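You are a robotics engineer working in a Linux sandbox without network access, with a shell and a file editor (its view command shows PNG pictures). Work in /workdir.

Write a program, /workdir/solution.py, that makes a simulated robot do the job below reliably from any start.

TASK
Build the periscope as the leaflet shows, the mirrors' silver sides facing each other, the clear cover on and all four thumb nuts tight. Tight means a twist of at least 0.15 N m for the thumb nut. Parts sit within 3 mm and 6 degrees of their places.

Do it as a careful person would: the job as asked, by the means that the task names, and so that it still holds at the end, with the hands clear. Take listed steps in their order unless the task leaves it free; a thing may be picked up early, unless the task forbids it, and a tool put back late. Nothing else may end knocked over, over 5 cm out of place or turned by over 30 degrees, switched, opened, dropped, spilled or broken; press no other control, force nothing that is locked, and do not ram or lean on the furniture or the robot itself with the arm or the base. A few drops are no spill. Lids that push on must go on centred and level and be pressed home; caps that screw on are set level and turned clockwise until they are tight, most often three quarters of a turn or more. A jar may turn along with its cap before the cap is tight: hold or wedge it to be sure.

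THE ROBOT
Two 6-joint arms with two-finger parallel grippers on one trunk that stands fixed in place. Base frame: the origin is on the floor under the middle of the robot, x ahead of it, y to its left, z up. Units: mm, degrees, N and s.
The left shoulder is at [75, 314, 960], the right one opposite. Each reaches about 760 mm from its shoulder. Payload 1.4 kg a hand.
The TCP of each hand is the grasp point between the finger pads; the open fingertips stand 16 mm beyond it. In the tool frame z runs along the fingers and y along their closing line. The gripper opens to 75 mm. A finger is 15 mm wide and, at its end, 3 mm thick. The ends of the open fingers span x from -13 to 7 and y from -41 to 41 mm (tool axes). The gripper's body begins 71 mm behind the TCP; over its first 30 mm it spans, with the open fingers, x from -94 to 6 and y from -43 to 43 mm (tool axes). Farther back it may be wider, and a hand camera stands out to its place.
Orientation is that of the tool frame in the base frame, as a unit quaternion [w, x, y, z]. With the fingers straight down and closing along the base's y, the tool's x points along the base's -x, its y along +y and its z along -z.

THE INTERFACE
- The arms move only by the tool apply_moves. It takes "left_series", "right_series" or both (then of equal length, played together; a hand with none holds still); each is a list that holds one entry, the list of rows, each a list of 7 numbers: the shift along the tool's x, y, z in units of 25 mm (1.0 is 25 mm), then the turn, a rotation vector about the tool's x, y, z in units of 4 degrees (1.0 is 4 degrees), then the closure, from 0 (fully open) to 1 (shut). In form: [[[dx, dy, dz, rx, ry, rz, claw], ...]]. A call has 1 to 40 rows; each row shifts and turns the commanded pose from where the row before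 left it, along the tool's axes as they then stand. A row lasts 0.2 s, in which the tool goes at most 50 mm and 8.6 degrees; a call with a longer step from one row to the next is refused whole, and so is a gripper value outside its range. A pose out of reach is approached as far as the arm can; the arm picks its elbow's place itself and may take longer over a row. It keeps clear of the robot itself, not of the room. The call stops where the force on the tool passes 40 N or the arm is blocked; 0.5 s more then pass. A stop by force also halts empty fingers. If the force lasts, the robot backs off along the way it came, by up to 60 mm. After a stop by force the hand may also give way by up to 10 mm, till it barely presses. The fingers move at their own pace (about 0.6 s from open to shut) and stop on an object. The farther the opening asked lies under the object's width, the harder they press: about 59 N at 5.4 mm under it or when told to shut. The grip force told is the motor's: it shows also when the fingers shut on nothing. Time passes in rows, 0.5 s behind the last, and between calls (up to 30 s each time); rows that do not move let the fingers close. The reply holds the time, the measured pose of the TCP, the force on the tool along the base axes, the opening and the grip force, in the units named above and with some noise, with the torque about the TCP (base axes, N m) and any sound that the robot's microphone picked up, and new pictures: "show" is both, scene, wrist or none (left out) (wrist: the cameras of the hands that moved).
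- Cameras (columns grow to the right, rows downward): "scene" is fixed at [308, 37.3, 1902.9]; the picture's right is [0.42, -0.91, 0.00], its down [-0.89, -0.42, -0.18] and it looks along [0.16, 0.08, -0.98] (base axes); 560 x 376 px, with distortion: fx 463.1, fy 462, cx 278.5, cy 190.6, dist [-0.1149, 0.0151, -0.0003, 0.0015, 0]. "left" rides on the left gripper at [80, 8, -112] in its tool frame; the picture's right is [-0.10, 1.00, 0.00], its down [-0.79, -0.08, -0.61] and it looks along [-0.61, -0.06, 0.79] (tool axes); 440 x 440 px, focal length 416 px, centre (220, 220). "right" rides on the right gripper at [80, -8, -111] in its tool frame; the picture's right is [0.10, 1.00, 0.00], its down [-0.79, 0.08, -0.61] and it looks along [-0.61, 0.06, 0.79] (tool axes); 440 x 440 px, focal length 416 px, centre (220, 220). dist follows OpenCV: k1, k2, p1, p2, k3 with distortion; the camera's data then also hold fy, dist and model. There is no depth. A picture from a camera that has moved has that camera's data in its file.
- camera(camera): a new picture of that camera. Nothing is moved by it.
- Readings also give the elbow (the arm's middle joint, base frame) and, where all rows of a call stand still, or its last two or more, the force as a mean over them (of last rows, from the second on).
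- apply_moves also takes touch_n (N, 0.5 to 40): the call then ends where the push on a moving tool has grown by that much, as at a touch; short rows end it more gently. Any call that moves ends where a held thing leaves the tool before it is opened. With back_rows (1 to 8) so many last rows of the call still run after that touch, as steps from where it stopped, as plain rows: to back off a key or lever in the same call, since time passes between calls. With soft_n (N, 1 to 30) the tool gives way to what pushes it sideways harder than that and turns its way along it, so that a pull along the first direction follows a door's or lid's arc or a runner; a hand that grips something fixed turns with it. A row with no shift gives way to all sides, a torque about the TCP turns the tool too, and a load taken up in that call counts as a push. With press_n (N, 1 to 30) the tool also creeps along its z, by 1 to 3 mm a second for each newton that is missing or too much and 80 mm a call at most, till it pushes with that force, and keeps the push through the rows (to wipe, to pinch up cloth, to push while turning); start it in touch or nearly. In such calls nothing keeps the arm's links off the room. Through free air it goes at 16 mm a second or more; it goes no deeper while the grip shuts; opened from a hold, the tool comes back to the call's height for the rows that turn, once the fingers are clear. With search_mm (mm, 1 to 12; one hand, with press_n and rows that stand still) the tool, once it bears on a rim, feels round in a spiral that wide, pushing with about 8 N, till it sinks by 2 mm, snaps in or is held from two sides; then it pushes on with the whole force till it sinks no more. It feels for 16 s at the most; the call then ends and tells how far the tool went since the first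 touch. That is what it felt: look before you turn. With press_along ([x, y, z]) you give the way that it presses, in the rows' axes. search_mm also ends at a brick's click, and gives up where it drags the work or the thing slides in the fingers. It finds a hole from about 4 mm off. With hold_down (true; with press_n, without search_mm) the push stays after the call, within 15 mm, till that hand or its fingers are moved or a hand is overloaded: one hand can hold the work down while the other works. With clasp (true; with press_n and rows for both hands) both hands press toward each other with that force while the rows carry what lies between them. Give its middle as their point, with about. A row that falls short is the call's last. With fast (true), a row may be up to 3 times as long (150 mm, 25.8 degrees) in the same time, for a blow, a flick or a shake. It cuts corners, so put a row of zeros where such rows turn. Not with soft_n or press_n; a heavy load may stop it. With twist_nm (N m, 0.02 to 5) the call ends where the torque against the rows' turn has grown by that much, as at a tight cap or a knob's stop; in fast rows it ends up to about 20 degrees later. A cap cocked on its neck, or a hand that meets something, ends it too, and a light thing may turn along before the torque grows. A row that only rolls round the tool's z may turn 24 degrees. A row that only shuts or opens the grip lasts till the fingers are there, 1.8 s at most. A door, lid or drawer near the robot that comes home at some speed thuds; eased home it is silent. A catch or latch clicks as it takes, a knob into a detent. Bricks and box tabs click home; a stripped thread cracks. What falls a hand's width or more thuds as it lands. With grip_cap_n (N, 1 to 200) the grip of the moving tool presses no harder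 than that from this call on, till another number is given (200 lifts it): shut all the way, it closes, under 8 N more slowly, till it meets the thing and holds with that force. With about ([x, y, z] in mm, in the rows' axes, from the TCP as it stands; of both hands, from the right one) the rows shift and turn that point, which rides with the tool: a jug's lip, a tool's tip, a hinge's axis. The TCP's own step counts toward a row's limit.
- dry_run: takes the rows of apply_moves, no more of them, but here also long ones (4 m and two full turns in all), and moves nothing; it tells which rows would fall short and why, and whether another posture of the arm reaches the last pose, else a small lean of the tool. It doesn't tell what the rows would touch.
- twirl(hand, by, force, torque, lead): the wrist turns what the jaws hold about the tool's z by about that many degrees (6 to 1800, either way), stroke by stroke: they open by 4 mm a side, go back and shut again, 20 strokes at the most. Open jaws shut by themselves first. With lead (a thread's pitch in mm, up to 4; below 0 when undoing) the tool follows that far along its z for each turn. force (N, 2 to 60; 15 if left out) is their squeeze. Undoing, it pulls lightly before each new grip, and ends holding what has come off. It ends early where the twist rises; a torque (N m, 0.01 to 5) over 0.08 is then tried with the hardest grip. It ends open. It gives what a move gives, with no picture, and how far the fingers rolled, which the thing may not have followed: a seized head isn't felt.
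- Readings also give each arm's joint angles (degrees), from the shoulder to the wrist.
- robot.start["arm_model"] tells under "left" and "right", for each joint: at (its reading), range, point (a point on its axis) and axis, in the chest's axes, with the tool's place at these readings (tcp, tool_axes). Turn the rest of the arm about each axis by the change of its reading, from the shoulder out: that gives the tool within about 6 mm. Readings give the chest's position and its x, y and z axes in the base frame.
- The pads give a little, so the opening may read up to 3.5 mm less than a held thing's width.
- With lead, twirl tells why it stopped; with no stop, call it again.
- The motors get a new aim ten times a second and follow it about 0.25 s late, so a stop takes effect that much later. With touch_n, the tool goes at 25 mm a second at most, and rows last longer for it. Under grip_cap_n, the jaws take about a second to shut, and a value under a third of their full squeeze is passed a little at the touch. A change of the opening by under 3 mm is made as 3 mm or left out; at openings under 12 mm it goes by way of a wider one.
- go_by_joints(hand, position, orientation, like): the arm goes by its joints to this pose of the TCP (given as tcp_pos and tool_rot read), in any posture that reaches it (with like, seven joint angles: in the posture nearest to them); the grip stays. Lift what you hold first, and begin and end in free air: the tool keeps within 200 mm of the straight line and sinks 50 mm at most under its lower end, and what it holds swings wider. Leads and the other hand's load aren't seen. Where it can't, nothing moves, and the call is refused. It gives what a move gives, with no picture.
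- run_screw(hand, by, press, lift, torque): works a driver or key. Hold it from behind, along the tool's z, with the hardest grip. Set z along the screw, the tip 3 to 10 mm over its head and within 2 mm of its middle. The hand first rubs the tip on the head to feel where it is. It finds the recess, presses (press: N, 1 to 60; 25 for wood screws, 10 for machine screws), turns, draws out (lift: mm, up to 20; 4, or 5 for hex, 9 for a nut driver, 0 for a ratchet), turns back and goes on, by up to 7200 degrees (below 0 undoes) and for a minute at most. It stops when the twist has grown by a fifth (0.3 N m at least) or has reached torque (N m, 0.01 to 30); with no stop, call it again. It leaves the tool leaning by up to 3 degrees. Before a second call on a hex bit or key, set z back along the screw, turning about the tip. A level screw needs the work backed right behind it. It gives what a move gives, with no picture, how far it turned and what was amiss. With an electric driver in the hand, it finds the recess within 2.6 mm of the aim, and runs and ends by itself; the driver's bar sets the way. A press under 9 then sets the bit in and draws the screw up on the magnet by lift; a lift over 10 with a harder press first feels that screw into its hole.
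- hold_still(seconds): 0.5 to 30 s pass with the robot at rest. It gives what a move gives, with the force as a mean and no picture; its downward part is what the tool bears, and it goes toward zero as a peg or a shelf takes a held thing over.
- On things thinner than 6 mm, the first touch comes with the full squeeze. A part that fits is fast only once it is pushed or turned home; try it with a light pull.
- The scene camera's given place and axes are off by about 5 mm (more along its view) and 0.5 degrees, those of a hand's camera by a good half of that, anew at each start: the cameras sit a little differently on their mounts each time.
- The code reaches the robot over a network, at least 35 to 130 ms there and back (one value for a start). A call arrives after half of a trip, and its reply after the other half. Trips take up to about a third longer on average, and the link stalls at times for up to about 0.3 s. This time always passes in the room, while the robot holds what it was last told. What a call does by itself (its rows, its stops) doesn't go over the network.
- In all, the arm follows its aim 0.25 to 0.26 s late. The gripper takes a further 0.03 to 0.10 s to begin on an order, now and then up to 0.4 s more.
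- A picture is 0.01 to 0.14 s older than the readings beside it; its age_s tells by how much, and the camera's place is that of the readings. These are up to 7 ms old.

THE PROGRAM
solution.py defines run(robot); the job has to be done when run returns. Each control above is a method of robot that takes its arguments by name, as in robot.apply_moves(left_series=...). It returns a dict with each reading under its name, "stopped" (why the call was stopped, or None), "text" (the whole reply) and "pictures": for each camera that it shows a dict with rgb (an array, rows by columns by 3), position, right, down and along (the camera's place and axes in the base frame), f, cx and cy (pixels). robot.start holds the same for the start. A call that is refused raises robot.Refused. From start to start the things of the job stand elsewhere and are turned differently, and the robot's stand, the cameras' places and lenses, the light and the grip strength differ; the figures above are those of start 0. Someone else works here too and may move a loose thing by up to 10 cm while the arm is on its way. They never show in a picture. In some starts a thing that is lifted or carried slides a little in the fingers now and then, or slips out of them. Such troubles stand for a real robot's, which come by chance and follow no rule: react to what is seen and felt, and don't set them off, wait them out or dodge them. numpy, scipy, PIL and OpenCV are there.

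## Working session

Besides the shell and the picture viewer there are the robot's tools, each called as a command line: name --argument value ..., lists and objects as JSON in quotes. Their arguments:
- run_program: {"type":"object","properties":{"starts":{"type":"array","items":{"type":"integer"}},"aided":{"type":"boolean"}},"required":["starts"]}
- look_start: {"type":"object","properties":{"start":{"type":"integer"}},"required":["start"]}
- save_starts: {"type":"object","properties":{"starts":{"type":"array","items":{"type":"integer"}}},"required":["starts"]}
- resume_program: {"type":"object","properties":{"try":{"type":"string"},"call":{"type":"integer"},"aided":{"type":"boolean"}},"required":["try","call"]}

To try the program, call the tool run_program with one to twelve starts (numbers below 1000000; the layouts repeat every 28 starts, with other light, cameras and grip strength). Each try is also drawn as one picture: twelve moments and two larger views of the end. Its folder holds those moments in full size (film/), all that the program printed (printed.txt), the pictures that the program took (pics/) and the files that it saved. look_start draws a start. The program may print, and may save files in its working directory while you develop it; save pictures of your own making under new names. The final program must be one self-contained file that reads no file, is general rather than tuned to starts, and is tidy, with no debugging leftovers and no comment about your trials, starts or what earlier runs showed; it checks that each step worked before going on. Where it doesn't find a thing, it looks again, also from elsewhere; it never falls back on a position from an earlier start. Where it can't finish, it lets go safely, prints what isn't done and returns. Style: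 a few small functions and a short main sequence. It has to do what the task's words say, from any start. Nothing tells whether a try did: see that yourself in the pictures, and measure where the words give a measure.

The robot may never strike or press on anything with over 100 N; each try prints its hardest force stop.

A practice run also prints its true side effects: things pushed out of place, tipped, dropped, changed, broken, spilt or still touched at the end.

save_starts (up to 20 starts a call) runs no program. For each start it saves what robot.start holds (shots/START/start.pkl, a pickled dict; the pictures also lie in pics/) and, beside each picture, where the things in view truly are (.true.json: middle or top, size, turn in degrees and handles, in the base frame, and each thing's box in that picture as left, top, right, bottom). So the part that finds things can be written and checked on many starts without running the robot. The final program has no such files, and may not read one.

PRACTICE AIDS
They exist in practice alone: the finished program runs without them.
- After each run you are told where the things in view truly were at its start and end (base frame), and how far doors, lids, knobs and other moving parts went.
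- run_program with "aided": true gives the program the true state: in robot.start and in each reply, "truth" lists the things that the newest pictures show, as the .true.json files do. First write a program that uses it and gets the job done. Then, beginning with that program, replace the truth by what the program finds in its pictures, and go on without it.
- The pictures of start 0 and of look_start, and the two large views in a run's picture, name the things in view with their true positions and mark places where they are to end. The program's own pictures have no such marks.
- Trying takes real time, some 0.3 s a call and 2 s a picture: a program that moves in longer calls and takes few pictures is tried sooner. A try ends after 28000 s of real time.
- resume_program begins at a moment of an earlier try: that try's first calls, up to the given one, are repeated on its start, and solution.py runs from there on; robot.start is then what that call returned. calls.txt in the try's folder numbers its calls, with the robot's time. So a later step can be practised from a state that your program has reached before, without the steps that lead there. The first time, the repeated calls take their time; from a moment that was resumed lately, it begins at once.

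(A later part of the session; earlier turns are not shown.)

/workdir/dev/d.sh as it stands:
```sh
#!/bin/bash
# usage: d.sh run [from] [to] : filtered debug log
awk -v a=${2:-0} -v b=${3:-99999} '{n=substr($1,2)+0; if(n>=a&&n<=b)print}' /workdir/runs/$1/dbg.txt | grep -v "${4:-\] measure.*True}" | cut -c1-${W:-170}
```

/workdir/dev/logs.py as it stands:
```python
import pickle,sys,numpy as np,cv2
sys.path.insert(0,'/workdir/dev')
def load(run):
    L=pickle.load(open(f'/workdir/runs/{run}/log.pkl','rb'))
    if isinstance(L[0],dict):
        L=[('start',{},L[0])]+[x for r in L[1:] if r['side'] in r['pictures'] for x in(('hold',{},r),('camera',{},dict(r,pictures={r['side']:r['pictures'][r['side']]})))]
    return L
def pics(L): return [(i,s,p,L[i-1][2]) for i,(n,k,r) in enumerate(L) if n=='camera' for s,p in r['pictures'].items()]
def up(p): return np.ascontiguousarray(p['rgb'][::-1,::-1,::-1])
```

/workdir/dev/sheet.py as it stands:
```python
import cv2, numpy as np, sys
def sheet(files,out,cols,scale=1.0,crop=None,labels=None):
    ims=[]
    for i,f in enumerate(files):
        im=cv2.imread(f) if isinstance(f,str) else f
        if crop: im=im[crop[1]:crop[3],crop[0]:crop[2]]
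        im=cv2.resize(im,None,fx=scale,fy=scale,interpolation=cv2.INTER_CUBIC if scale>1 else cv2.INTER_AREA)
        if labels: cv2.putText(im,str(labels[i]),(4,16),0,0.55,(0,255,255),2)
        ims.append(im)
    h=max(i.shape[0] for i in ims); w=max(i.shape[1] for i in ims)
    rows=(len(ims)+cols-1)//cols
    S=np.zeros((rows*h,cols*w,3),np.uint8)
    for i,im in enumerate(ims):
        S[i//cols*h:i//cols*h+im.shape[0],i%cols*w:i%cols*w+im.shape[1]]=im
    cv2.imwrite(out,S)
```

```bash
cd /workdir; W=170 dev/d.sh 020_start75 440 600 | head -60; ls runs/020_start75; sed -n 1,3p runs/020_start75/calls2.txt
```

```text
[441] seating 7 [-0.07  0.04  0.33 -0.09 -0.3   0.06] 0.7831325301204819
[441] DONE the mirror in groove 8
[441] TIME 569.9 127.7 real 717 cpu 27
[455]   ! apply_moves {} stopped in row 1 (left hand): the arm was blocked (hand on something outside); the commanded pose is now the measured one ['stopped in row 1 (lef
[473]   ! apply_moves {} stopped in row 3 (left hand): the arm was blocked (hand on something outside); the commanded pose is now the measured one ['stopped in row 3 (lef
[491]   ! apply_moves {} stopped in row 3 (left hand): the arm was blocked (hand on something outside); the commanded pose is now the measured one ['stopped in row 3 (lef
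[509]   ! apply_moves {} stopped in row 6 (left hand): the arm was blocked (hand on something outside); the commanded pose is now the measured one ['stopped in row 6 (lef
[516] FAILED put_rack_back () the rack does not go back
[531]   ! apply_moves {} stopped in row 3 (left hand): the arm was blocked (hand on something outside); the commanded pose is now the measured one ['stopped in row 3 (lef
[550]   ! apply_moves {} stopped in row 4 (left hand): the arm was blocked (hand on something outside); the commanded pose is now the measured one ['stopped in row 4 (lef
[569]   ! apply_moves {} stopped in row 4 (left hand): the arm was blocked (hand on something outside); the commanded pose is now the measured one ['stopped in row 4 (lef
[588]   ! apply_moves {} stopped in row 4 (left hand): the arm was blocked (hand on something outside); the commanded pose is now the measured one ['stopped in row 4 (lef
[595] FAILED put_rack_back () the rack does not go back
calls.txt
calls2.txt
dbg.txt
film
film.png
log.pkl
o0007_rack.jpg
o0010_rack.jpg
o0013_rack.jpg
o0020_board.jpg
o0023_board.jpg
o0027_board.jpg
o0030_board.jpg
o0033_board.jpg
o0037_board.jpg
o0040_board.jpg
o0043_board.jpg
o0055_cover's board.jpg
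o0058_loc.jpg
o0061_board.jpg
o0064_board.jpg
o0084_board.jpg
o0088_rack.jpg
o0091_rack.jpg
o0103_board.jpg
o0106_board.jpg
o0109_board.jpg
o0109_hand.jpg
o0120_board.jpg
o0120_loc.jpg
o0123_rack.jpg
o0126_rack.jpg
o0139_board.jpg
o0142_board.jpg
o0145_board.jpg
o0145_hand.jpg
o0159_board.jpg
o0159_loc.jpg
o0162_rack.jpg
o0165_rack.jpg
o0187_rack.jpg
o0190_rack.jpg
o0193_rack.jpg
o0207_board.jpg
o0210_board.jpg
o0213_board.jpg
o0213_hand.jpg
o0224_board.jpg
o0224_loc.jpg
o0228_rack.jpg
o0231_rack.jpg
o0250_rack.jpg
o0253_rack.jpg
o0256_rack.jpg
o0269_board.jpg
o0272_board.jpg
o0275_board.jpg
o0275_hand.jpg
o0287_board.jpg
o0287_loc.jpg
o0290_rack.jpg
o0293_rack.jpg
o0306_board.jpg
o0309_board.jpg
o0312_board.jpg
o0312_hand.jpg
o0327_board.jpg
o0327_loc.jpg
o0330_rack.jpg
o0333_rack.jpg
o0346_board.jpg
o0349_board.jpg
o0352_board.jpg
o0352_hand.jpg
o0366_board.jpg
o0366_loc.jpg
o0369_rack.jpg
o0372_rack.jpg
o0385_board.jpg
o0388_board.jpg
o0391_board.jpg
o0391_hand.jpg
o0402_board.jpg
o0402_loc.jpg
o0405_rack.jpg
o0408_rack.jpg
o0420_board.jpg
o0423_board.jpg
o0426_board.jpg
o0426_hand.jpg
o0441_board.jpg
o0441_loc.jpg
o0444_rack.jpg
o0461_rack.jpg
o0464_rack.jpg
o0479_rack.jpg
o0482_rack.jpg
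o0498_rack.jpg
o0501_rack.jpg
o0516_rack.jpg
o0521_rack.jpg
o0538_rack.jpg
o0541_rack.jpg
o0557_rack.jpg
o0560_rack.jpg
o0576_rack.jpg
o0579_rack.jpg
o0595_rack.jpg
o0600_rack.jpg
o0616_rack.jpg
o0619_rack.jpg
o0634_rack.jpg
o0637_rack.jpg
o0652_rack.jpg
o0655_rack.jpg
o0672_rack.jpg
o0677_rack.jpg
o0693_rack.jpg
o0696_rack.jpg
o0711_rack.jpg
o0714_rack.jpg
o0730_rack.jpg
o0733_rack.jpg
o0748_rack.jpg
o0753_rack.jpg
o0768_rack.jpg
o0771_rack.jpg
o0787_rack.jpg
o0790_rack.jpg
o0806_rack.jpg
o0809_rack.jpg
o0825_rack.jpg
pics
printed.txt
solution.py
state_0058.pkl
state_0120.pkl
state_0159.pkl
state_0224.pkl
state_0287.pkl
state_0327.pkl
state_0366.pkl
state_0402.pkl
state_0441.pkl
1 1.6 apply_moves r {} [212.6, -345.5, 991.6] F [1.5, -0.5, 1.6] M [0.0, 0.02, 0.0] op 74.9 0.0  
2 3.6 apply_moves l {} [302.1, 298.3, 990.3] F [-0.8, 0.3, -1.3] M [-0.03, -0.05, -0.04] op 74.9 0.0  
5 5.8 apply_moves l {} [300.0, 299.5, 990.4] F [2.6, 0.2, 1.3] M [0.01, 0.01, 0.01] op 74.9 0.0  
```

```bash
cd /workdir; awk '$1>=441 && $1<=516' runs/020_start75/calls2.txt | cut -c1-200; W=200 dev/d.sh 020_start75 441 520 zzz | grep measure
```

```text
442 574.8 apply_moves l {} [328.5, 303.3, 943.8] F [3.9, -0.1, 0.7] M [0.02, 0.02, -0.05] op 74.6 0.0  
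445 579.8 apply_moves l {} [287.9, 288.0, 879.0] F [-1.3, 0.9, 0.0] M [-0.02, 0.01, 0.03] op 0.0 40.1  
446 581.4 apply_moves l {} [284.4, 288.0, 779.4] F [-0.6, -0.9, 1.8] M [-0.01, 0.06, 0.04] op 0.0 40.0  
447 582.4 apply_moves l {} [282.9, 289.0, 764.8] F [-0.8, 0.7, 2.3] M [0.02, -0.01, 0.01] op 0.0 40.7  
448 583.1 apply_moves l {} [283.7, 289.2, 762.7] F [-1.4, -0.2, 0.8] M [0.03, 0.02, 0.0] op 0.0 40.0  
449 584.3 apply_moves l {} [302.8, 289.8, 761.7] F [-3.8, -0.7, 1.3] M [0.02, -0.04, 0.0] op 0.0 39.2  
450 585.5 apply_moves l {} [310.6, 291.3, 762.6] F [-5.7, -0.5, 1.1] M [0.02, 0.0, 0.01] op 0.0 40.0  
451 586.7 apply_moves l {} [321.8, 291.8, 762.5] F [-7.5, -1.7, 4.0] M [-0.04, 0.0, -0.03] op 0.0 39.8  
452 588.1 apply_moves l {} [325.4, 292.2, 763.0] F [-11.4, 0.3, 4.1] M [-0.02, 0.02, -0.08] op 0.0 39.9  
453 589.5 apply_moves l {} [327.6, 292.3, 763.2] F [-18.4, -2.5, 4.5] M [-0.01, 0.01, -0.19] op 0.0 40.4  
454 591.0 apply_moves l {} [330.2, 292.1, 763.2] F [-25.8, -1.1, 3.8] M [-0.01, 0.07, -0.27] op 0.0 39.7  
455 591.8 apply_moves l {} [316.5, 291.6, 766.0] F [2.4, -0.8, -1.9] M [-0.03, 0.08, 0.07] op 0.0 39.7 stopped in row 1 (left hand): the arm was blocked (hand on something outside); the commanded pose
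456 592.5 apply_moves l {} [323.1, 291.3, 763.8] F [1.1, -1.8, -0.2] M [0.02, 0.03, 0.0] op 0.0 40.3  
457 593.3 apply_moves l {} [322.1, 291.1, 761.7] F [1.9, -0.9, -0.1] M [-0.02, 0.07, 0.02] op 0.0 39.6  
458 594.9 apply_moves l {} [333.2, 290.9, 877.6] F [3.5, -0.6, -0.3] M [-0.02, 0.01, 0.0] op 0.0 39.7  
459 598.7 apply_moves l {} [349.1, 304.6, 942.5] F [-0.1, 0.9, -1.5] M [-0.03, -0.02, -0.06] op 74.9 0.1  
462 601.0 apply_moves l {} [347.1, 304.6, 944.4] F [-4.0, 0.0, -1.2] M [-0.01, 0.0, -0.01] op 74.9 0.0  
465 606.0 apply_moves l {} [306.7, 291.9, 879.5] F [3.7, 0.2, -0.5] M [0.0, 0.05, -0.04] op 0.0 37.9  
466 607.7 apply_moves l {} [303.6, 293.6, 778.4] F [-1.6, 0.4, 2.0] M [-0.02, -0.01, 0.03] op 0.0 37.7  
467 608.7 apply_moves l {} [303.6, 293.2, 763.1] F [-0.2, 0.0, 1.9] M [-0.02, 0.02, 0.05] op 0.0 37.7  
468 609.9 apply_moves l {} [322.1, 293.8, 762.7] F [-2.5, -0.2, 2.5] M [-0.02, 0.0, 0.03] op 0.0 37.5  
469 610.9 apply_moves l {} [323.7, 294.1, 763.0] F [-5.0, -2.3, 4.0] M [0.01, -0.03, -0.04] op 0.0 37.2  
470 612.1 apply_moves l {} [325.4, 293.7, 763.2] F [-5.0, -3.6, 6.0] M [0.0, 0.06, -0.07] op 0.0 37.1  
471 613.9 apply_moves l {} [327.6, 293.7, 763.5] F [-17.1, -3.4, 5.8] M [-0.02, 0.0, -0.16] op 0.0 37.2  
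472 615.5 apply_moves l {} [330.7, 293.7, 763.9] F [-26.9, -3.2, 3.7] M [0.02, 0.06, -0.26] op 0.0 37.3  
473 616.6 apply_moves l {} [316.7, 293.1, 767.3] F [2.0, -0.7, -0.6] M [0.02, 0.07, 0.08] op 0.0 37.4 stopped in row 3 (left hand): the arm was blocked (hand on something outside); the commanded pose 
474 617.4 apply_moves l {} [323.8, 292.7, 765.0] F [1.8, -1.2, -0.3] M [-0.01, 0.02, 0.02] op 0.0 38.0  
475 618.2 apply_moves l {} [323.3, 292.8, 762.9] F [2.6, -0.6, 0.6] M [-0.06, 0.01, -0.01] op 0.0 37.7  
476 619.8 apply_moves l {} [334.5, 291.9, 878.7] F [0.0, 0.2, -1.9] M [-0.01, -0.05, 0.03] op 0.0 37.6  
477 623.6 apply_moves l {} [349.7, 304.6, 942.3] F [-0.4, -0.8, -2.0] M [-0.01, -0.09, -0.01] op 74.6 0.0  
480 625.8 apply_moves l {} [346.5, 304.8, 944.5] F [-2.4, -0.3, -0.1] M [0.01, -0.01, -0.04] op 74.6 0.1  
483 630.9 apply_moves l {} [307.2, 292.0, 877.3] F [0.3, -0.2, -0.3] M [0.0, -0.02, 0.06] op 0.0 39.9  
484 632.5 apply_moves l {} [303.8, 293.4, 779.1] F [0.4, -0.3, 1.4] M [-0.02, -0.06, 0.02] op 0.0 40.2  
485 633.5 apply_moves l {} [303.5, 293.9, 764.2] F [-0.6, -0.4, 1.8] M [0.01, 0.03, 0.0] op 0.0 39.8  
486 634.7 apply_moves l {} [321.8, 291.9, 761.5] F [-2.9, -0.1, 1.8] M [0.02, -0.01, 0.03] op 0.0 39.8  
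487 635.6 apply_moves l {} [323.0, 292.7, 761.6] F [-6.2, -0.5, 4.4] M [-0.06, -0.04, -0.02] op 0.0 39.7  
488 637.0 apply_moves l {} [325.1, 292.5, 762.1] F [-10.0, -2.3, 5.1] M [-0.03, -0.01, -0.09] op 0.0 39.4  
489 638.6 apply_moves l {} [327.5, 292.6, 762.4] F [-9.3, -3.8, 4.3] M [-0.04, 0.14, -0.12] op 0.0 38.9  
490 640.4 apply_moves l {} [330.2, 292.5, 762.5] F [-27.8, -1.8, 1.5] M [0.07, 0.04, -0.29] op 0.0 39.5  
491 641.5 apply_moves l {} [316.7, 291.9, 766.5] F [2.0, 0.2, 0.1] M [0.0, 0.06, 0.02] op 0.0 39.7 stopped in row 3 (left hand): the arm was blocked (hand on something outside); the commanded pose is 
492 642.3 apply_moves l {} [323.4, 291.3, 764.0] F [1.3, -1.0, 1.0] M [0.0, 0.01, -0.01] op 0.0 39.5  
493 643.2 apply_moves l {} [322.0, 291.6, 760.8] F [0.9, -0.3, 0.8] M [-0.09, 0.04, 0.03] op 0.0 39.7  
494 644.8 apply_moves l {} [330.9, 291.7, 875.6] F [-0.8, 0.1, -2.3] M [-0.01, -0.05, 0.02] op 0.0 39.8  
495 648.1 apply_moves l {} [350.4, 303.8, 942.9] F [4.0, -0.9, 0.8] M [-0.04, 0.0, -0.04] op 74.9 0.1  
496 648.9 apply_moves l {} [347.4, 304.2, 945.3] F [-3.6, 0.6, -1.5] M [-0.02, -0.02, 0.0] op 74.9 0.1  
499 651.1 apply_moves l {} [345.4, 304.7, 943.4] F [2.8, -0.2, 1.3] M [0.02, 0.02, 0.04] op 74.9 0.0  
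502 656.1 apply_moves l {} [307.9, 291.7, 877.7] F [-0.2, 1.3, 1.1] M [0.0, 0.03, 0.01] op 0.0 40.7  
503 657.7 apply_moves l {} [303.2, 292.7, 777.2] F [0.5, 0.1, 1.3] M [0.0, 0.02, 0.01] op 0.0 40.5  
504 658.7 apply_moves l {} [302.3, 291.8, 763.2] F [0.0, 0.7, 2.9] M [0.0, 0.03, -0.02] op 0.0 39.8  
505 659.9 apply_moves l {} [322.1, 291.4, 762.5] F [-2.9, 0.2, 1.2] M [-0.01, -0.03, 0.03] op 0.0 40.2  
506 661.0 apply_moves l {} [323.7, 292.1, 762.4] F [-7.3, -2.5, 3.7] M [-0.02, -0.05, -0.02] op 0.0 39.8  
507 662.5 apply_moves l {} [325.4, 292.0, 762.8] F [-11.3, -2.1, 6.5] M [-0.06, -0.04, -0.12] op 0.0 39.9  
508 664.0 apply_moves l {} [327.9, 292.0, 763.3] F [-9.9, -3.9, 5.8] M [-0.06, 0.16, -0.13] op 0.0 40.6  
509 666.1 apply_moves l {} [315.9, 291.3, 766.8] F [-0.7, 0.3, -0.6] M [-0.02, 0.04, 0.04] op 0.0 40.0 stopped in row 6 (left hand): the arm was blocked (hand on something outside); the commanded pose
510 666.9 apply_moves l {} [323.5, 291.0, 764.4] F [-1.3, -0.6, 0.1] M [-0.02, -0.02, 0.01] op 0.0 39.3  
511 667.7 apply_moves l {} [322.8, 291.0, 761.7] F [1.4, -0.2, 0.5] M [-0.08, 0.01, -0.01] op 0.0 40.0  
512 669.3 apply_moves l {} [334.1, 289.6, 878.1] F [0.6, 1.3, -1.8] M [-0.09, 0.02, -0.02] op 0.0 40.3  
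513 672.7 apply_moves l {} [349.4, 303.6, 942.0] F [0.2, 0.4, -1.7] M [-0.06, -0.04, -0.05] op 74.9 0.0  
514 673.5 apply_moves l {} [346.4, 304.9, 944.4] F [-3.7, -0.3, -0.8] M [-0.04, -0.01, -0.01] op 74.9 0.2  
[441] measure l board True [157, 223] [444.14  46.4   31.48] d [-0.53 -0.9  -0.32] local [-0.08 -0.07  0.88  0.    0.02 -0.01]
[444] measure l rack True [488, 497] [440.29 287.89   0.49] d [-0.8   0.38  0.07] local [ 0.22  0.55 -0.12  0.13 -0.13  0.02]
[455]   ! apply_moves {} stopped in row 1 (left hand): the arm was blocked (hand on something outside); the commanded pose is now the measured one ['stopped in row 1 (left hand): the arm was blocked (
[461] measure l rack True [483, 494] [459.5  289.5   -0.39] d [-0.83 -0.8  -0.87] local [ 0.46  0.2  -0.07  0.07 -0.14 -0.01]
[464] measure l rack True [473, 496] [459.59 289.11  -0.45] d [ 0.09 -0.39 -0.06] local [-0.07 -0.19 -0.75  0.04  0.03 -0.07]
[473]   ! apply_moves {} stopped in row 3 (left hand): the arm was blocked (hand on something outside); the commanded pose is now the measured one ['stopped in row 3 (left hand): the arm was blocked (
[479] measure l rack True [488, 489] [459.62 289.1   -0.25] d [-1.06 -0.88  0.2 ] local [ 0.48  0.21 -0.13  0.07 -0.15 -0.  ]
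[482] measure l rack True [483, 496] [459.71 288.98  -0.3 ] d [ 0.09 -0.12 -0.05] local [ 0.08  0.03 -0.6   0.05 -0.02 -0.05]
[491]   ! apply_moves {} stopped in row 3 (left hand): the arm was blocked (hand on something outside); the commanded pose is now the measured one ['stopped in row 3 (left hand): the arm was blocked (
[498] measure l rack True [482, 500] [459.68 288.62  -0.39] d [-1.13 -0.15 -0.08] local [ 0.18  0.4  -0.5   0.12 -0.06 -0.  ]
[501] measure l rack True [493, 502] [459.68 288.54  -0.38] d [ 0.   -0.08  0.  ] local [ 0.72  0.19  0.21  0.07 -0.22  0.  ]
[509]   ! apply_moves {} stopped in row 6 (left hand): the arm was blocked (hand on something outside); the commanded pose is now the measured one ['stopped in row 6 (left hand): the arm was blocked (
[516] measure l rack True [480, 497] [459.92 289.61  -0.36] d [-0.19  0.93  0.02] local [ 0.17  0.11 -0.4   0.03 -0.05  0.  ]
```

View /workdir/runs/020_start75/film.png

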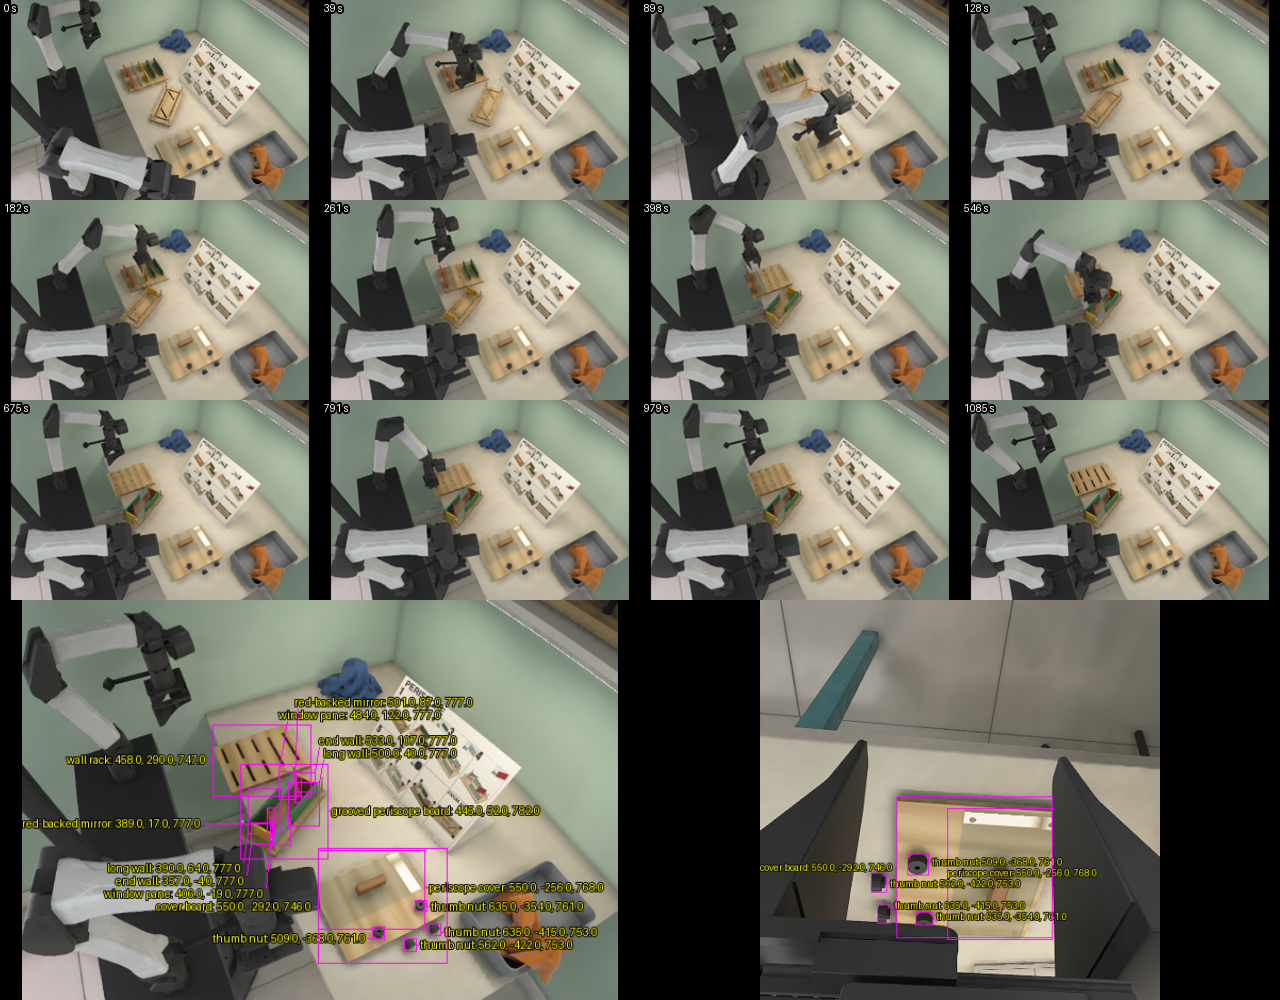

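```bash
cd /workdir; sed -n '/^class Tray/,$p' src/b_see.py
```

```text
class Tray:
    """A wooden plate on the table.  Its frame lies in the middle of its top."""

    def __init__(self, name, place, size, slots=(), filled=False, studs=()):
        self.name, self.place, self.slots, self.studs = name, place, slots, studs
        self.half, self.top = np.array(size) / 2, TABLE + size[2]
        self.filled, self.covered, self.nuts = [filled] * len(slots), False, {}
        self.seen = None

    @property
    def pose(self):
        return level(self.place, self.top)

    @property
    def block(self):
        return self.pose, self.half, 0

    def seat(self, k):
        """The pose of the part that stands in slot k, in the tray's frame."""
        _, x, y, angle = self.slots[k]
        return shift(x, y, HEIGHT / 2 - SUNK) @ turn(z=angle)

    def solids(self):
        """The boxes that stand on the tray: pose and half sizes."""
        boxes = [(self.seat(k), part_half(slot[0]))
                 for k, slot in enumerate(self.slots) if self.filled[k]]
        boxes += [(shift(*stud, STUD_TOP / 2), np.r_[3, 3, STUD_TOP / 2]) for stud in self.studs]
        boxes += [(shift(*stud, 66), np.array([12, 12, 12])) for stud in self.nuts]
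        return boxes + [(COVER_SEAT @ HANDLE_PLACE, HANDLE)] * self.covered

    def edges(self, eye):
        edges = Edges()
        for k, (kind, x, y, angle) in enumerate(self.slots):
            if self.filled[k]:
                half = part_half(kind) - UP * SUNK / 2
                edges.add_box(raised(self.seat(k), SUNK / 2), half, eye, kind, 2.0, rounded=1.0)
            else:
                rim = shift(x, y) @ turn(z=angle)
                for a, b, out in rectangle(rim, part_half(kind) + 0.55):
                    edges.add(a, b, out, "dark")
        edges.add_box(shift(z=-self.half[2]), self.half, eye, "wood", 2.0, floor=True,
                      spacing=6 if self.slots else 3)
        for x, y in self.studs:
            foot = np.array([x, y, 0.0])
            across = unit(np.cross(foot - eye, UP))
            for out in (across, -across):
                edges.add(foot + out * 3 + UP * 6, foot + out * 3 + UP * 62, out, "steel")
        for T, half in self.solids():
            edges.hide(T, half + 1.0, eye)
        return edges

    def layers(self):
        """For a search from above: (trait, height, points that should show it)."""
        layers = {}
        for k, (kind, x, y, angle) in enumerate(self.slots):
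            line = np.outer(np.arange(3 - LENGTH[kind] / 2, LENGTH[kind] / 2, 4), [1, 0, 0])
            keys = [(kind, 44), (kind, 30)] if self.filled[k] else [("dark", 0)]
            for key in keys:
                layers.setdefault(key, []).extend(apply(self.seat(k), line)[:, :2])
        if self.covered:
            layers["handle", 78] = np.concatenate([ring(HANDLE - inset) for inset in (3, 7)])
        if not self.slots:
            layers = {("wood", 0): ring(self.half - 9), ("table", 0): ring(self.half + 12)}
        return [(trait, self.top + z, np.array(points)) for (trait, z), points in layers.items()]


def rectangle(T, half):
    """The four sides of a rectangle: both ends and the outward direction."""
    ends = apply(T, corners([*half[:2], 0])[[0, 4, 6, 2]])
    return [(a, b, unit(np.cross(b - a, T[:3, 2]))) for a, b in zip(ends, np.roll(ends, -1, 0))]


def ring(half, spacing=5):
    """Points (x, y) around a rectangle."""
    return np.concatenate([np.linspace(a, b, int(norm(b - a) / spacing) + 1, endpoint=False)
                           for a, b, _ in rectangle(np.eye(4), half)])[:, :2]


def likeness(view, kind):
    """An image that is near 1 where the picture shows a kind of thing and 0 elsewhere."""
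    dark, _, wood, yellow, green, _, red, _ = np.moveaxis(
        traits(cv2.GaussianBlur(view.rgb, (0, 0), 0.8)), -1, 0)
    around = traits(cv2.morphologyEx(view.rgb, cv2.MORPH_CLOSE, np.ones((23, 23), np.uint8)))
    signs = {
        "dark": [(dark - around[..., TRAIT["dark"]]) / 2, around[..., TRAIT["wood"]] - 1],
        "end wall": [2 * (yellow - 3.2), red < 1.4],
        "long wall": [2 * (green - 0.6), red < 1.4],
        "mirror": [2 * (red - 1.7)],
        "pane": [0 * red],
        "wood": [2 * (wood - 1.3), 4 * (1.2 - red)],
        "table": [2 * (1.7 - wood)],
        "handle": [6 * (red - 0.68), 3.4 - yellow],
        "not handle": [6 * (0.85 - red)]}[kind]
    image = np.prod(np.clip(signs, 0, 1), axis=0) * ~np.isnan(view.clear[..., 0])
    return image.astype(np.float32)


def search(views, layers, yaws, tips=(0,), away=(), cell=4.0):
    """The likeliest places (x, y, yaw) of a pattern in some views, each with the camera's tip."""
    middle = np.mean([view.ground(view.centre, TRAY_TOP)[:2] for view in views], axis=0)
    grid = np.dstack(np.meshgrid(*[np.arange(-80, 81) * cell] * 2)) + middle
    images = {kind: [likeness(view, kind) for view in views] for kind, _, _ in layers}
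    reach = int(max(norm(points, axis=1).max() for _, _, points in layers) / cell) + 1
    found = []
    for tip in tips:
        plans = [cv2.GaussianBlur(np.max([view.from_above(image, z, grid, tip) for view, image
                                          in zip(views, images[kind])], axis=0), (0, 0), 1.0)
                 for kind, z, _ in layers]
        for yaw in yaws:
            score = 0
            for plan, (_, _, points) in zip(plans, layers):
                kernel = np.zeros((2 * reach + 1,) * 2, np.float32)
                cells = (points @ turn(z=yaw)[:2, :2].T / cell).round().astype(int) + reach
                np.add.at(kernel, (cells[:, 1], cells[:, 0]), 1)
                score = score + cv2.filter2D(plan, -1, kernel, borderType=cv2.BORDER_CONSTANT)
            for tray in away:
                score[norm(grid - tray.place[:2], axis=2) < 150] = 0
            best = np.unravel_index(score.argmax(), score.shape)
            found.append((score[best], np.r_[grid[best], yaw], tip))
    guesses = []
    for _, place, tip in sorted(found, key=lambda f: -f[0]):
        if all(norm(place - other) > 10 or tip != other_tip for other, other_tip in guesses):
            guesses.append((place, tip))
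    return guesses[:6]


class Bench:
    """Both arms' errors and the places of the board and the rack, estimated together."""

    def __init__(self, robot):
        self.robot, self.state = robot, np.zeros(33)
        arm_spread = [1.5, 3, 3, 4, 2.5, 3, 2.5, 2.5, 2.5, 0.2, 0.2, 0.2]
        self.spread = np.diag(np.r_[arm_spread * 2, [100, 100, 50] * 3] ** 2)
        self.left = Arm(robot, "left", self.state[:12], self.obstacles)
        self.right = Arm(robot, "right", self.state[12:24], self.obstacles)
        self.board = Tray("board", self.state[24:27], (262, 120, 17), GROOVES, False, STUDS)
        self.rack = Tray("rack", self.state[27:30], (260, 210, 17), SLOTS, True)
        self.mat = Tray("cover's board", self.state[30:], (270, 210, 12))
        self.span = {self.left: np.arange(12), self.right: np.arange(12, 24),
                     self.board: np.arange(24, 27), self.rack: np.arange(27, 30),
                     self.mat: np.arange(30, 33)}
        self.cover, self.pulled, self.mirror_turned = None, np.zeros(3), {}
        self.spots, self.tightened = [], dict.fromkeys(STUDS, 0)
        for arm in (self.left, self.right):
            self.tie_offsets(arm)

    @property
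    def home(self):
        """Where the rack would be if the robot had not moved it."""
        return self.rack.place - self.pulled

    @property
    def front(self):
        """The table reaches at least as far forward as the trays that were found on it."""
        return max(self.home[0] - 125, self.mat.place[0] - 155)

    def obstacles(self):
        """The board and the rack with all that may stand on them, as blocks."""
        return [(raised(tray.pose, 82), tray.half, 3)
                for tray in (self.board, self.rack) if tray.seen is not None]

    def tie_offsets(self, arm):
        """Amid its workspace an arm's offsets turn the tool but hardly shift it."""
        T = pose(arm.root + [300, 0, -80]) @ facing(0)
        q, span = arm.solve(T)[0], self.span[arm][:6]
        _, axes, points = arm.chain(q)
        J = np.radians(np.cross(axes, T[:3, 3] - points)).T / 3.0
        spread = inv(inv(self.spread[np.ix_(span, span)]) + J.T @ J)
        self.absorb(span, -spread @ J.T @ J @ arm.sag(q), spread)

    def loosen(self, tray, by):
        """Allows for the tray having moved by about so many mm."""
        span = self.span[tray]
        self.spread[span, span] += np.square([by, by, by / 2])

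    def absorb(self, span, values, spread):
        """Takes over a new estimate of a part of the state."""
        before = self.spread[np.ix_(span, span)]
        gain = self.spread[:, span] @ inv(before)
        self.state += gain @ (values - self.state[span])
        self.spread += gain @ (spread - before) @ gain.T

    def find_mount(self, view):
        """Measures where the camera sits on the hand, from the outline of the open fingers."""
        arm, edges = view.arm, Edges()
        for side, (line, outward) in product((1, -1), ((FINGER_BACK, 1), (FINGER_PAD, -1))):
            line = (line + [0, view.opening / 2, 0]) * [1, side, 1]
            for a, b in zip(line, line[1:]):
                edges.add(a, b, [0, outward * side, 0], "dark", 0.8, spacing=2)
        given, span = inv(arm.given_mount), self.span[arm][6:]
        trials = np.array(list(product(np.arange(-8, 8.1), repeat=3)))
        at = view.pixels(given, edges.rows[:, None, :3] - trials @ given[:3, :3])
        best = trials[edges.contrast(view.rgb, at, edges.drawn(view, given)[1]).sum(0).argmax()]
        v, spread, agree, seen = fit(
            view, edges, lambda v: inv(arm.given_mount @ untwist(v)), self.state[span],
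            self.spread[np.ix_(span, span)], (5, 3, 2), np.r_[best, 0, 0, 0], view.rgb)
        if agree > 0.8 * seen:
            self.absorb(span, v, spread)
        return agree > 0.8 * seen

    def register(self, view, tray, held=None, guess=None):
        """Fits a tray to a view; returns the number of agreeing points and a way to accept it."""
        arm = view.arm
        span = np.r_[self.span[arm], self.span[tray]]
        place, tip = (tray.place.copy(), 0) if guess is None else guess
        mean = np.r_[self.state[span[:12]], place, np.zeros(6)]
        spread = np.diag(np.r_[np.zeros(15), np.repeat([0.8, 0.25], 3) ** 2])
        spread[:15, :15] = self.spread[np.ix_(span, span)]
        if guess is not None:
            spread[12:15, 12:15] += np.diag([100, 100, 50]) ** 2

        def frame(v):
            tool = arm.chain(view.bent + v[:6])[0] @ untwist(v[15:])
            return inv(tool @ arm.given_mount @ untwist(v[6:12])) @ level(v[12:15], tray.top)

        def model(v):
            camera = inv(frame(v))
            edges = tray.edges(camera[:3, 3])
            if held is not None:
                edges.hide(camera @ inv(arm.mount) @ held[0], held[1], camera[:3, 3])
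            return edges

        def toward(T, v):
            """The likeliest parameters near v that give the tray pose T in the camera."""
            for _ in range(2):
                back = inv(frame(v))
                J = np.array([twist(back @ frame(v + d)) for d in np.eye(21) * 0.01]).T * 100
                v = v + spread @ J.T @ inv(J @ spread @ J.T + 0.01 * np.eye(6)) @ twist(back @ T)
            return v

        v = toward(turn(x=-tip) @ frame(mean), mean) if tip else mean
        edges = model(v)
        aside = edges.best_shift(view, frame(v), 18) / view.f
        v = toward(shift(*aside * frame(v)[2, 3]) @ frame(v), v)
        v = fit(view, edges, frame, mean, spread, (9, 6) if guess is None else (14, 9, 6), v)[0]
        v, after, agree, seen = fit(view, model(v), frame, mean, spread, (4, 3, 2), v)
        surprise = (v - mean) @ inv(spread) @ (v - mean)

        def accept():
            tray.place[:] = place
            self.spread[np.ix_(span, span)] = spread[:15, :15]
            self.absorb(span, v[:15], after[:15, :15])
            tray.seen = view.camera @ frame(v)

        known = tray.covered or held or (guess is None and tray.slots)
        enough = max(35, (0.3 if tray.covered else 0.4) * seen) if known else max(60, 0.55 * seen)
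        return agree if agree > enough and surprise < 150 else 0, accept

    def measure(self, view, tray, held=None, anywhere=True):
        """Finds a tray in a view, first where it was, then anywhere."""
        results = [self.register(view, tray, held)] if tray.seen is not None else []
        if not results or not results[0][0] and anywhere:
            pitch = self.span[view.arm][1:4]
            unsure = self.spread[np.ix_(pitch, pitch)].sum() > 2
            yaws = tray.place[2] + HALF_TURN
            if tray is self.rack and tray.seen is None:
                yaws = np.r_[yaws, yaws + 180]
            guesses = search([view], tray.layers(), yaws, (-6, -3, 0, 3, 6) if unsure else (0,))
            results = [self.register(view, tray, held, guess) for guess in guesses]
        agree, accept = max(results, key=lambda result: result[0])
        if agree:
            accept()
        return agree > 0

    def find_mat(self, views):
        """Finds the cover's board, which a single view may not tell from other wood."""
        guesses = search(views, self.mat.layers(), HALF_TURN, away=(self.board, self.rack))
        results = [[self.register(view, self.mat, guess=guess) for view in views]
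                   for guess in guesses]
        best = max(results, key=lambda result: sum(agree for agree, _ in result))
        if sum(agree > 0 for agree, _ in best) < 2:
            return False
        max(best, key=lambda result: result[0])[1]()
        for view in views:
            self.measure(view, self.mat, anywhere=False)
        return True
```

```bash
cd /workdir; cat dev/rp.py; cat dev/r2.py; cat dev/hook.py; python - <<'E'
import json
d=json.load(open('/workdir/shots/19/pics/000_scene.true.json'))
print(type(d))
for t in (d if isinstance(d,list) else d.get('things',d)):
    print(t)
E
```

```text
"""offline replay of a logged try with the program that made it"""
import sys,os,pickle,types,tempfile
import numpy as np
class Done(BaseException): pass
class Tape:
    Refused=type('Refused',(Exception,),{})
    def __init__(s,L,upto=None): s.L=L;s.start=L[0][2];s.i=0;s.upto=upto or len(L)-1
    def __getattr__(s,n):
        def f(**k):
            s.i+=1
            if s.i>s.upto: raise Done
            assert s.L[s.i][0]==n,(s.i,n,s.L[s.i][0])
            return s.L[s.i][2]
        return f
def module(run):
    src=open(f'/workdir/runs/{run}/solution.py').read().split('# ---- development hooks')[0]
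    m=types.ModuleType('m');exec(src+'\ndef say(*a): pass\ndef show(*a): pass\ndef keep(*a): pass\n',m.__dict__);return m
def tape(run,upto=None): return Tape(pickle.load(open(f'/workdir/runs/{run}/log.pkl','rb')),upto)
def play(m,t):
    try: m.run(t)
    except Done: pass
np.set_printoptions(precision=2,suppress=True,linewidth=200)
from rp import *
run=sys.argv[1];m=module(run);t=tape(run);last=[]
f0=m.fit
def fit(*a,**k):
    o=f0(*a,**k);last[:]=o[2:];return o
m.fit=fit;r0=m.Bench.register;rows=[]
def reg(self,view,tray,held=None,guess=None):
    o=r0(self,view,tray,held,guess)
    if tray.covered: rows.append((t.i,guess is not None,o[0]>0,*last))
    return o
m.Bench.register=reg;play(m,t)
near=sorted((a/max(s,1),a,i) for i,g,ok,a,s in rows if not g)
print(run,'near',len(near),[('%.2f'%q,a,i) for q,a,i in near[:6]]);print('guesses',[(i,'%.2f'%(a/max(s,1)),a) for i,g,ok,a,s in rows if g])
# ---- development hooks
import pickle as _pk, time as _time, traceback as _tb
np.set_printoptions(precision=2,suppress=True,linewidth=220)
_LOG=[];_OUT=[];_LAST=[];_N=[0]
def say(*a):
    with open('dbg.txt','a') as f: print(f'[{_N[0]}]',*a,file=f)
class _Rob:
    def __init__(s,r): s._r=r;s.start=r.start;s.Refused=r.Refused;_LOG.append(('start',{},r.start))
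    def __getattr__(s,n):
        def f(**k):
            r=getattr(s._r,n)(**k);_LOG.append((n,k,r));_N[0]+=1
            ex=[l for l in r['text'].split('\n') if not l.startswith(('left_','right_','time_s','chest','left joints allow','right joints allow','taken','stops so far'))]
            sd=k.get('hand') or ('left' if 'left_series' in k else 'right' if 'right_series' in k else None)
            o={a:b for a,b in k.items() if 'series' not in a}
            if sd and sd+'_tcp_pos' in r: 
                with open('calls2.txt','a') as g: print(_N[0],r.get('time_s'),n,sd[0],o,r[sd+'_tcp_pos'],'F',r[sd+'_force'],'M',r[sd+'_wrist_torque'],'op',r[sd+'_opening'],r[sd+'_grasp_force'],r['stopped'] or '',ex or '',file=g)
            if ex or r['stopped']: say('  !',n,o,r['stopped'],ex)
            return r
        return f
def overlay(view,edges,T,txt='',s=1):
    im=np.uint8(np.where(np.isnan(view.clear),view.rgb*.8+[25,0,25],view.rgb))[:,:,::-1]
    im=cv2.resize(im,None,fx=s,fy=s,interpolation=cv2.INTER_CUBIC)
    if edges is not None and len(edges.rows):
        at,n=edges.drawn(view,T);f,g,iv=edges.seek(view.clear,at,n,2)
        for p,q,ok,i in zip(at,f,g,iv):
            if i: cv2.circle(im,tuple(np.round((p+.5)*s-.5).astype(int)),1 if s>1 else 0,(0,255,0) if ok and norm(p-q)<1.3 else (255,0,0),-1)
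    im=im[::-1,::-1].copy();cv2.putText(im,txt,(4,16),0,.5,(0,255,255),1);return im
_fit=fit
def fit(view,edges,frame,*a,**k):
    o=_fit(view,edges,frame,*a,**k);_LAST[:]=[view,edges,frame(o[0]),o[2],o[3]];return o
_measure=Bench.measure
def _m(self,view,tray,*a,**k):
    old=tray.place.copy();ok=_measure(self,view,tray,*a,**k)
    say('measure',view.arm.side[0],tray.name,ok,_LAST[3:],tray.place,'d',tray.place-old,'local',gap(tray.pose,tray.seen) if ok else '')
    cv2.imwrite(f'o{_N[0]:04d}_{tray.name}.jpg',overlay(*_LAST[:3],f'{_N[0]} {tray.name} {ok}'));return ok
Bench.measure=_m
def truth(r,name): return [t for t in r.get('truth',[]) if name in t['name']]
def guarded(main):
    def run(robot):
        try: main(_Rob(robot))
        except Exception:
            say(_tb.format_exc());print(_tb.format_exc()[-700:])
        _pk.dump(_LOG,open('log.pkl','wb'))
    return run
if 'run' in globals(): run=guarded(run)
def _wrap(name,fmt):
    f=globals()[name]
    def g(*a,**k):
        r=f(*a,**k);say(name,*fmt(r,*a,**k));return r
    globals()[name]=g
_wrap('route',lambda r,b,t,s:(t.name,None) if r is None else (t.name,len(r),r[0],r[-1]))
_wrap('grasp',lambda r,arm,T,*a:(arm.side[0],gap(T,arm.pose),arm.opening))
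def show(view,edges,T,name):
    import copy;v=copy.copy(view);v.clear=v.rgb;cv2.imwrite(f'o{_N[0]:04d}_{name}.jpg',overlay(v,edges,T,str(_N[0]),2))
_wrap('insert',lambda r,b,t,k,T,*a:(r,t.name,k))
_locate=locate
def locate(views,model,*a,**k):
    r=_locate(views,model,*a,**k)
    if len(views)==1: cv2.imwrite(f'o{_N[0]:04d}_loc.jpg',overlay(*_LAST[:3],f'{_N[0]} {r[1]:.2f}'))
    return r

_fn=find_nut
def find_nut(views,*a):
    T=_fn(views,*a);say('find_nut',None if T is None else (T[:3,3],T[:3,2]))
    v=views[-1];cv2.imwrite(f'o{_N[0]:04d}_nut.jpg',overlay(v,None if T is None else nut_edges(apply(inv(T),v.camera[:3,3])),None if T is None else inv(v.camera)@T,f'{_N[0]}'));return T
_AK=('claw','balance','given_mount','command');_TK=('filled','covered','nuts','seen');_BK=('spread','cover','pulled','mirror_turned','spots','tightened')
def keep(b,steps):
    D=dict(start=_LOG[0][2],state=b.state,left=len(steps),n=_N[0],b={k:getattr(b,k) for k in _BK},
      arms=[{k:getattr(a,k) for k in _AK} for a in(b.left,b.right)],trays=[{k:getattr(a,k) for k in _TK} for a in(b.board,b.rack,b.mat)])
    _pk.dump(D,open(f'state_{_N[0]:04d}.pkl','wb'));say('TIME',b.left.reply['time_s'],b.right.reply['time_s'],'real %.0f cpu %.0f'%(_time.time()-_T0,_time.process_time()))
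_T0=_time.time()
def restore(robot,f):
    D=_pk.load(open(f,'rb'));now=robot.start;robot.start=D['start'];_LOG[0]=('start',{},D['start']);b=Bench(robot);b.state[:]=D['state'];_N[0]=D['n']
    b.__dict__.update(D['b'])
    for o,d in zip((b.left,b.right,b.board,b.rack,b.mat),D['arms']+D['trays']): o.__dict__.update(d)
    for a in(b.left,b.right): a.take(now);a.command=a.reading
    return b,job()[-D['left']:] if D['left'] else []
<class 'dict'>
{'name': 'grooved periscope board', 'centre': [580.0, 3.0, 782.0], 'size': [262.0, 120.0, 83.0], 'yaw': 44.0, 'tilt': 0, 'foot_top_z': [740.0, 823.0], 'box': [252, 152, 327, 236]}
{'name': 'long wall', 'centre': [653.0, 288.0, 776.0], 'size': [137.0, 8.0, 58.0], 'yaw': -90.0, 'tilt': 0, 'foot_top_z': [747.0, 805.0], 'box': [277, 121, 291, 153]}
{'name': 'long wall', 'centre': [601.0, 288.0, 776.0], 'size': [137.0, 8.0, 58.0], 'yaw': -90.0, 'tilt': 0, 'foot_top_z': [747.0, 805.0], 'box': [262, 123, 276, 156]}
{'name': 'end wall', 'centre': [549.0, 340.0, 776.0], 'size': [63.0, 8.0, 58.0], 'yaw': -90.0, 'tilt': 0, 'foot_top_z': [747.0, 805.0], 'box': [246, 123, 254, 144]}
{'name': 'end wall', 'centre': [549.0, 236.0, 776.0], 'size': [63.0, 8.0, 58.0], 'yaw': -90.0, 'tilt': 0, 'foot_top_z': [747.0, 805.0], 'box': [254, 138, 262, 161]}
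{'name': 'window pane', 'centre': [497.0, 340.0, 776.0], 'size': [75.0, 8.0, 58.0], 'yaw': -90.0, 'tilt': 0, 'foot_top_z': [747.0, 805.0], 'box': [232, 126, 239, 148]}
{'name': 'window pane', 'centre': [497.0, 236.0, 776.0], 'size': [75.0, 8.0, 58.0], 'yaw': -90.0, 'tilt': 0, 'foot_top_z': [747.0, 805.0], 'box': [238, 141, 247, 164]}
{'name': 'red-backed mirror', 'centre': [445.0, 340.0, 776.0], 'size': [70.0, 8.0, 58.0], 'yaw': -90.0, 'tilt': 0, 'foot_top_z': [747.0, 805.0], 'box': [217, 127, 224, 150]}
{'name': 'red-backed mirror', 'centre': [445.0, 236.0, 776.0], 'size': [70.0, 8.0, 58.0], 'yaw': -90.0, 'tilt': 0, 'foot_top_z': [747.0, 805.0], 'box': [223, 142, 231, 167]}
{'name': 'periscope cover', 'centre': [550.0, -256.0, 768.0], 'size': [262.0, 120.0, 32.0], 'yaw': 0.0, 'tilt': 0, 'foot_top_z': [752.0, 784.0], 'box': [260, 237, 375, 301]}
{'name': 'thumb nut', 'centre': [635.0, -354.0, 761.0], 'size': [26.0, 26.0, 18.0], 'yaw': 1.0, 'tilt': 0, 'foot_top_z': [752.0, 770.0], 'box': [358, 281, 371, 294]}
{'name': 'thumb nut', 'centre': [509.0, -368.0, 761.0], 'size': [26.0, 26.0, 18.0], 'yaw': 127.0, 'tilt': 0, 'foot_top_z': [752.0, 770.0], 'box': [308, 300, 321, 314]}
{'name': 'thumb nut', 'centre': [562.0, -422.0, 753.0], 'size': [26.0, 26.0, 18.0], 'yaw': 3.0, 'tilt': 90, 'foot_top_z': [734.0, 771.0], 'box': [341, 318, 355, 331]}
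{'name': 'thumb nut', 'centre': [635.0, -415.0, 753.0], 'size': [26.0, 26.0, 18.0], 'yaw': 179.0, 'tilt': 90, 'foot_top_z': [737.0, 768.0], 'box': [371, 307, 384, 319]}
{'name': 'cover board', 'centre': [550.0, -292.0, 746.0], 'size': [210.0, 270.0, 12.0], 'yaw': -90.0, 'tilt': 0, 'foot_top_z': [740.0, 752.0], 'box': [257, 235, 393, 336]}
{'name': 'wall rack', 'centre': [549.0, 288.0, 748.0], 'size': [210.0, 260.0, 17.0], 'yaw': -90.0, 'tilt': 0, 'foot_top_z': [740.0, 757.0], 'box': [211, 127, 301, 174]}
```

```bash
cd /workdir; cat dev/p.py; python dev/p.py 020_start75 440 466 4 1; cat runs/020_start75/printed.txt | head -30
```

```text
import sys;sys.path.insert(0,'/workdir/dev')
from logs import *
from sheet import sheet
run,a,b=sys.argv[1],int(sys.argv[2]),int(sys.argv[3])
L=load(run);off=int(sys.argv[6]) if len(sys.argv)>6 else 0
P=[(i+off,p) for i,s,p,r in pics(L) if a<=i+off<=b]
print([i for i,_ in P]);sheet([up(p) for _,p in P],'/workdir/v/a.png',int(sys.argv[4]) if len(sys.argv)>4 else 4,float(sys.argv[5]) if len(sys.argv)>5 else 1,labels=[i for i,_ in P])
[441, 444, 461, 464]
put_rack_back: the rack does not go back
put_rack_back: the rack does not go back
put_rack_back: the rack does not go back
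put_rack_back: the rack does not go back
put_rack_back: the rack does not go back
Not done: the rack in its place; the cover; thumb nut 1; thumb nut 2; thumb nut 3; thumb nut 4; tightening the thumb nuts.
```

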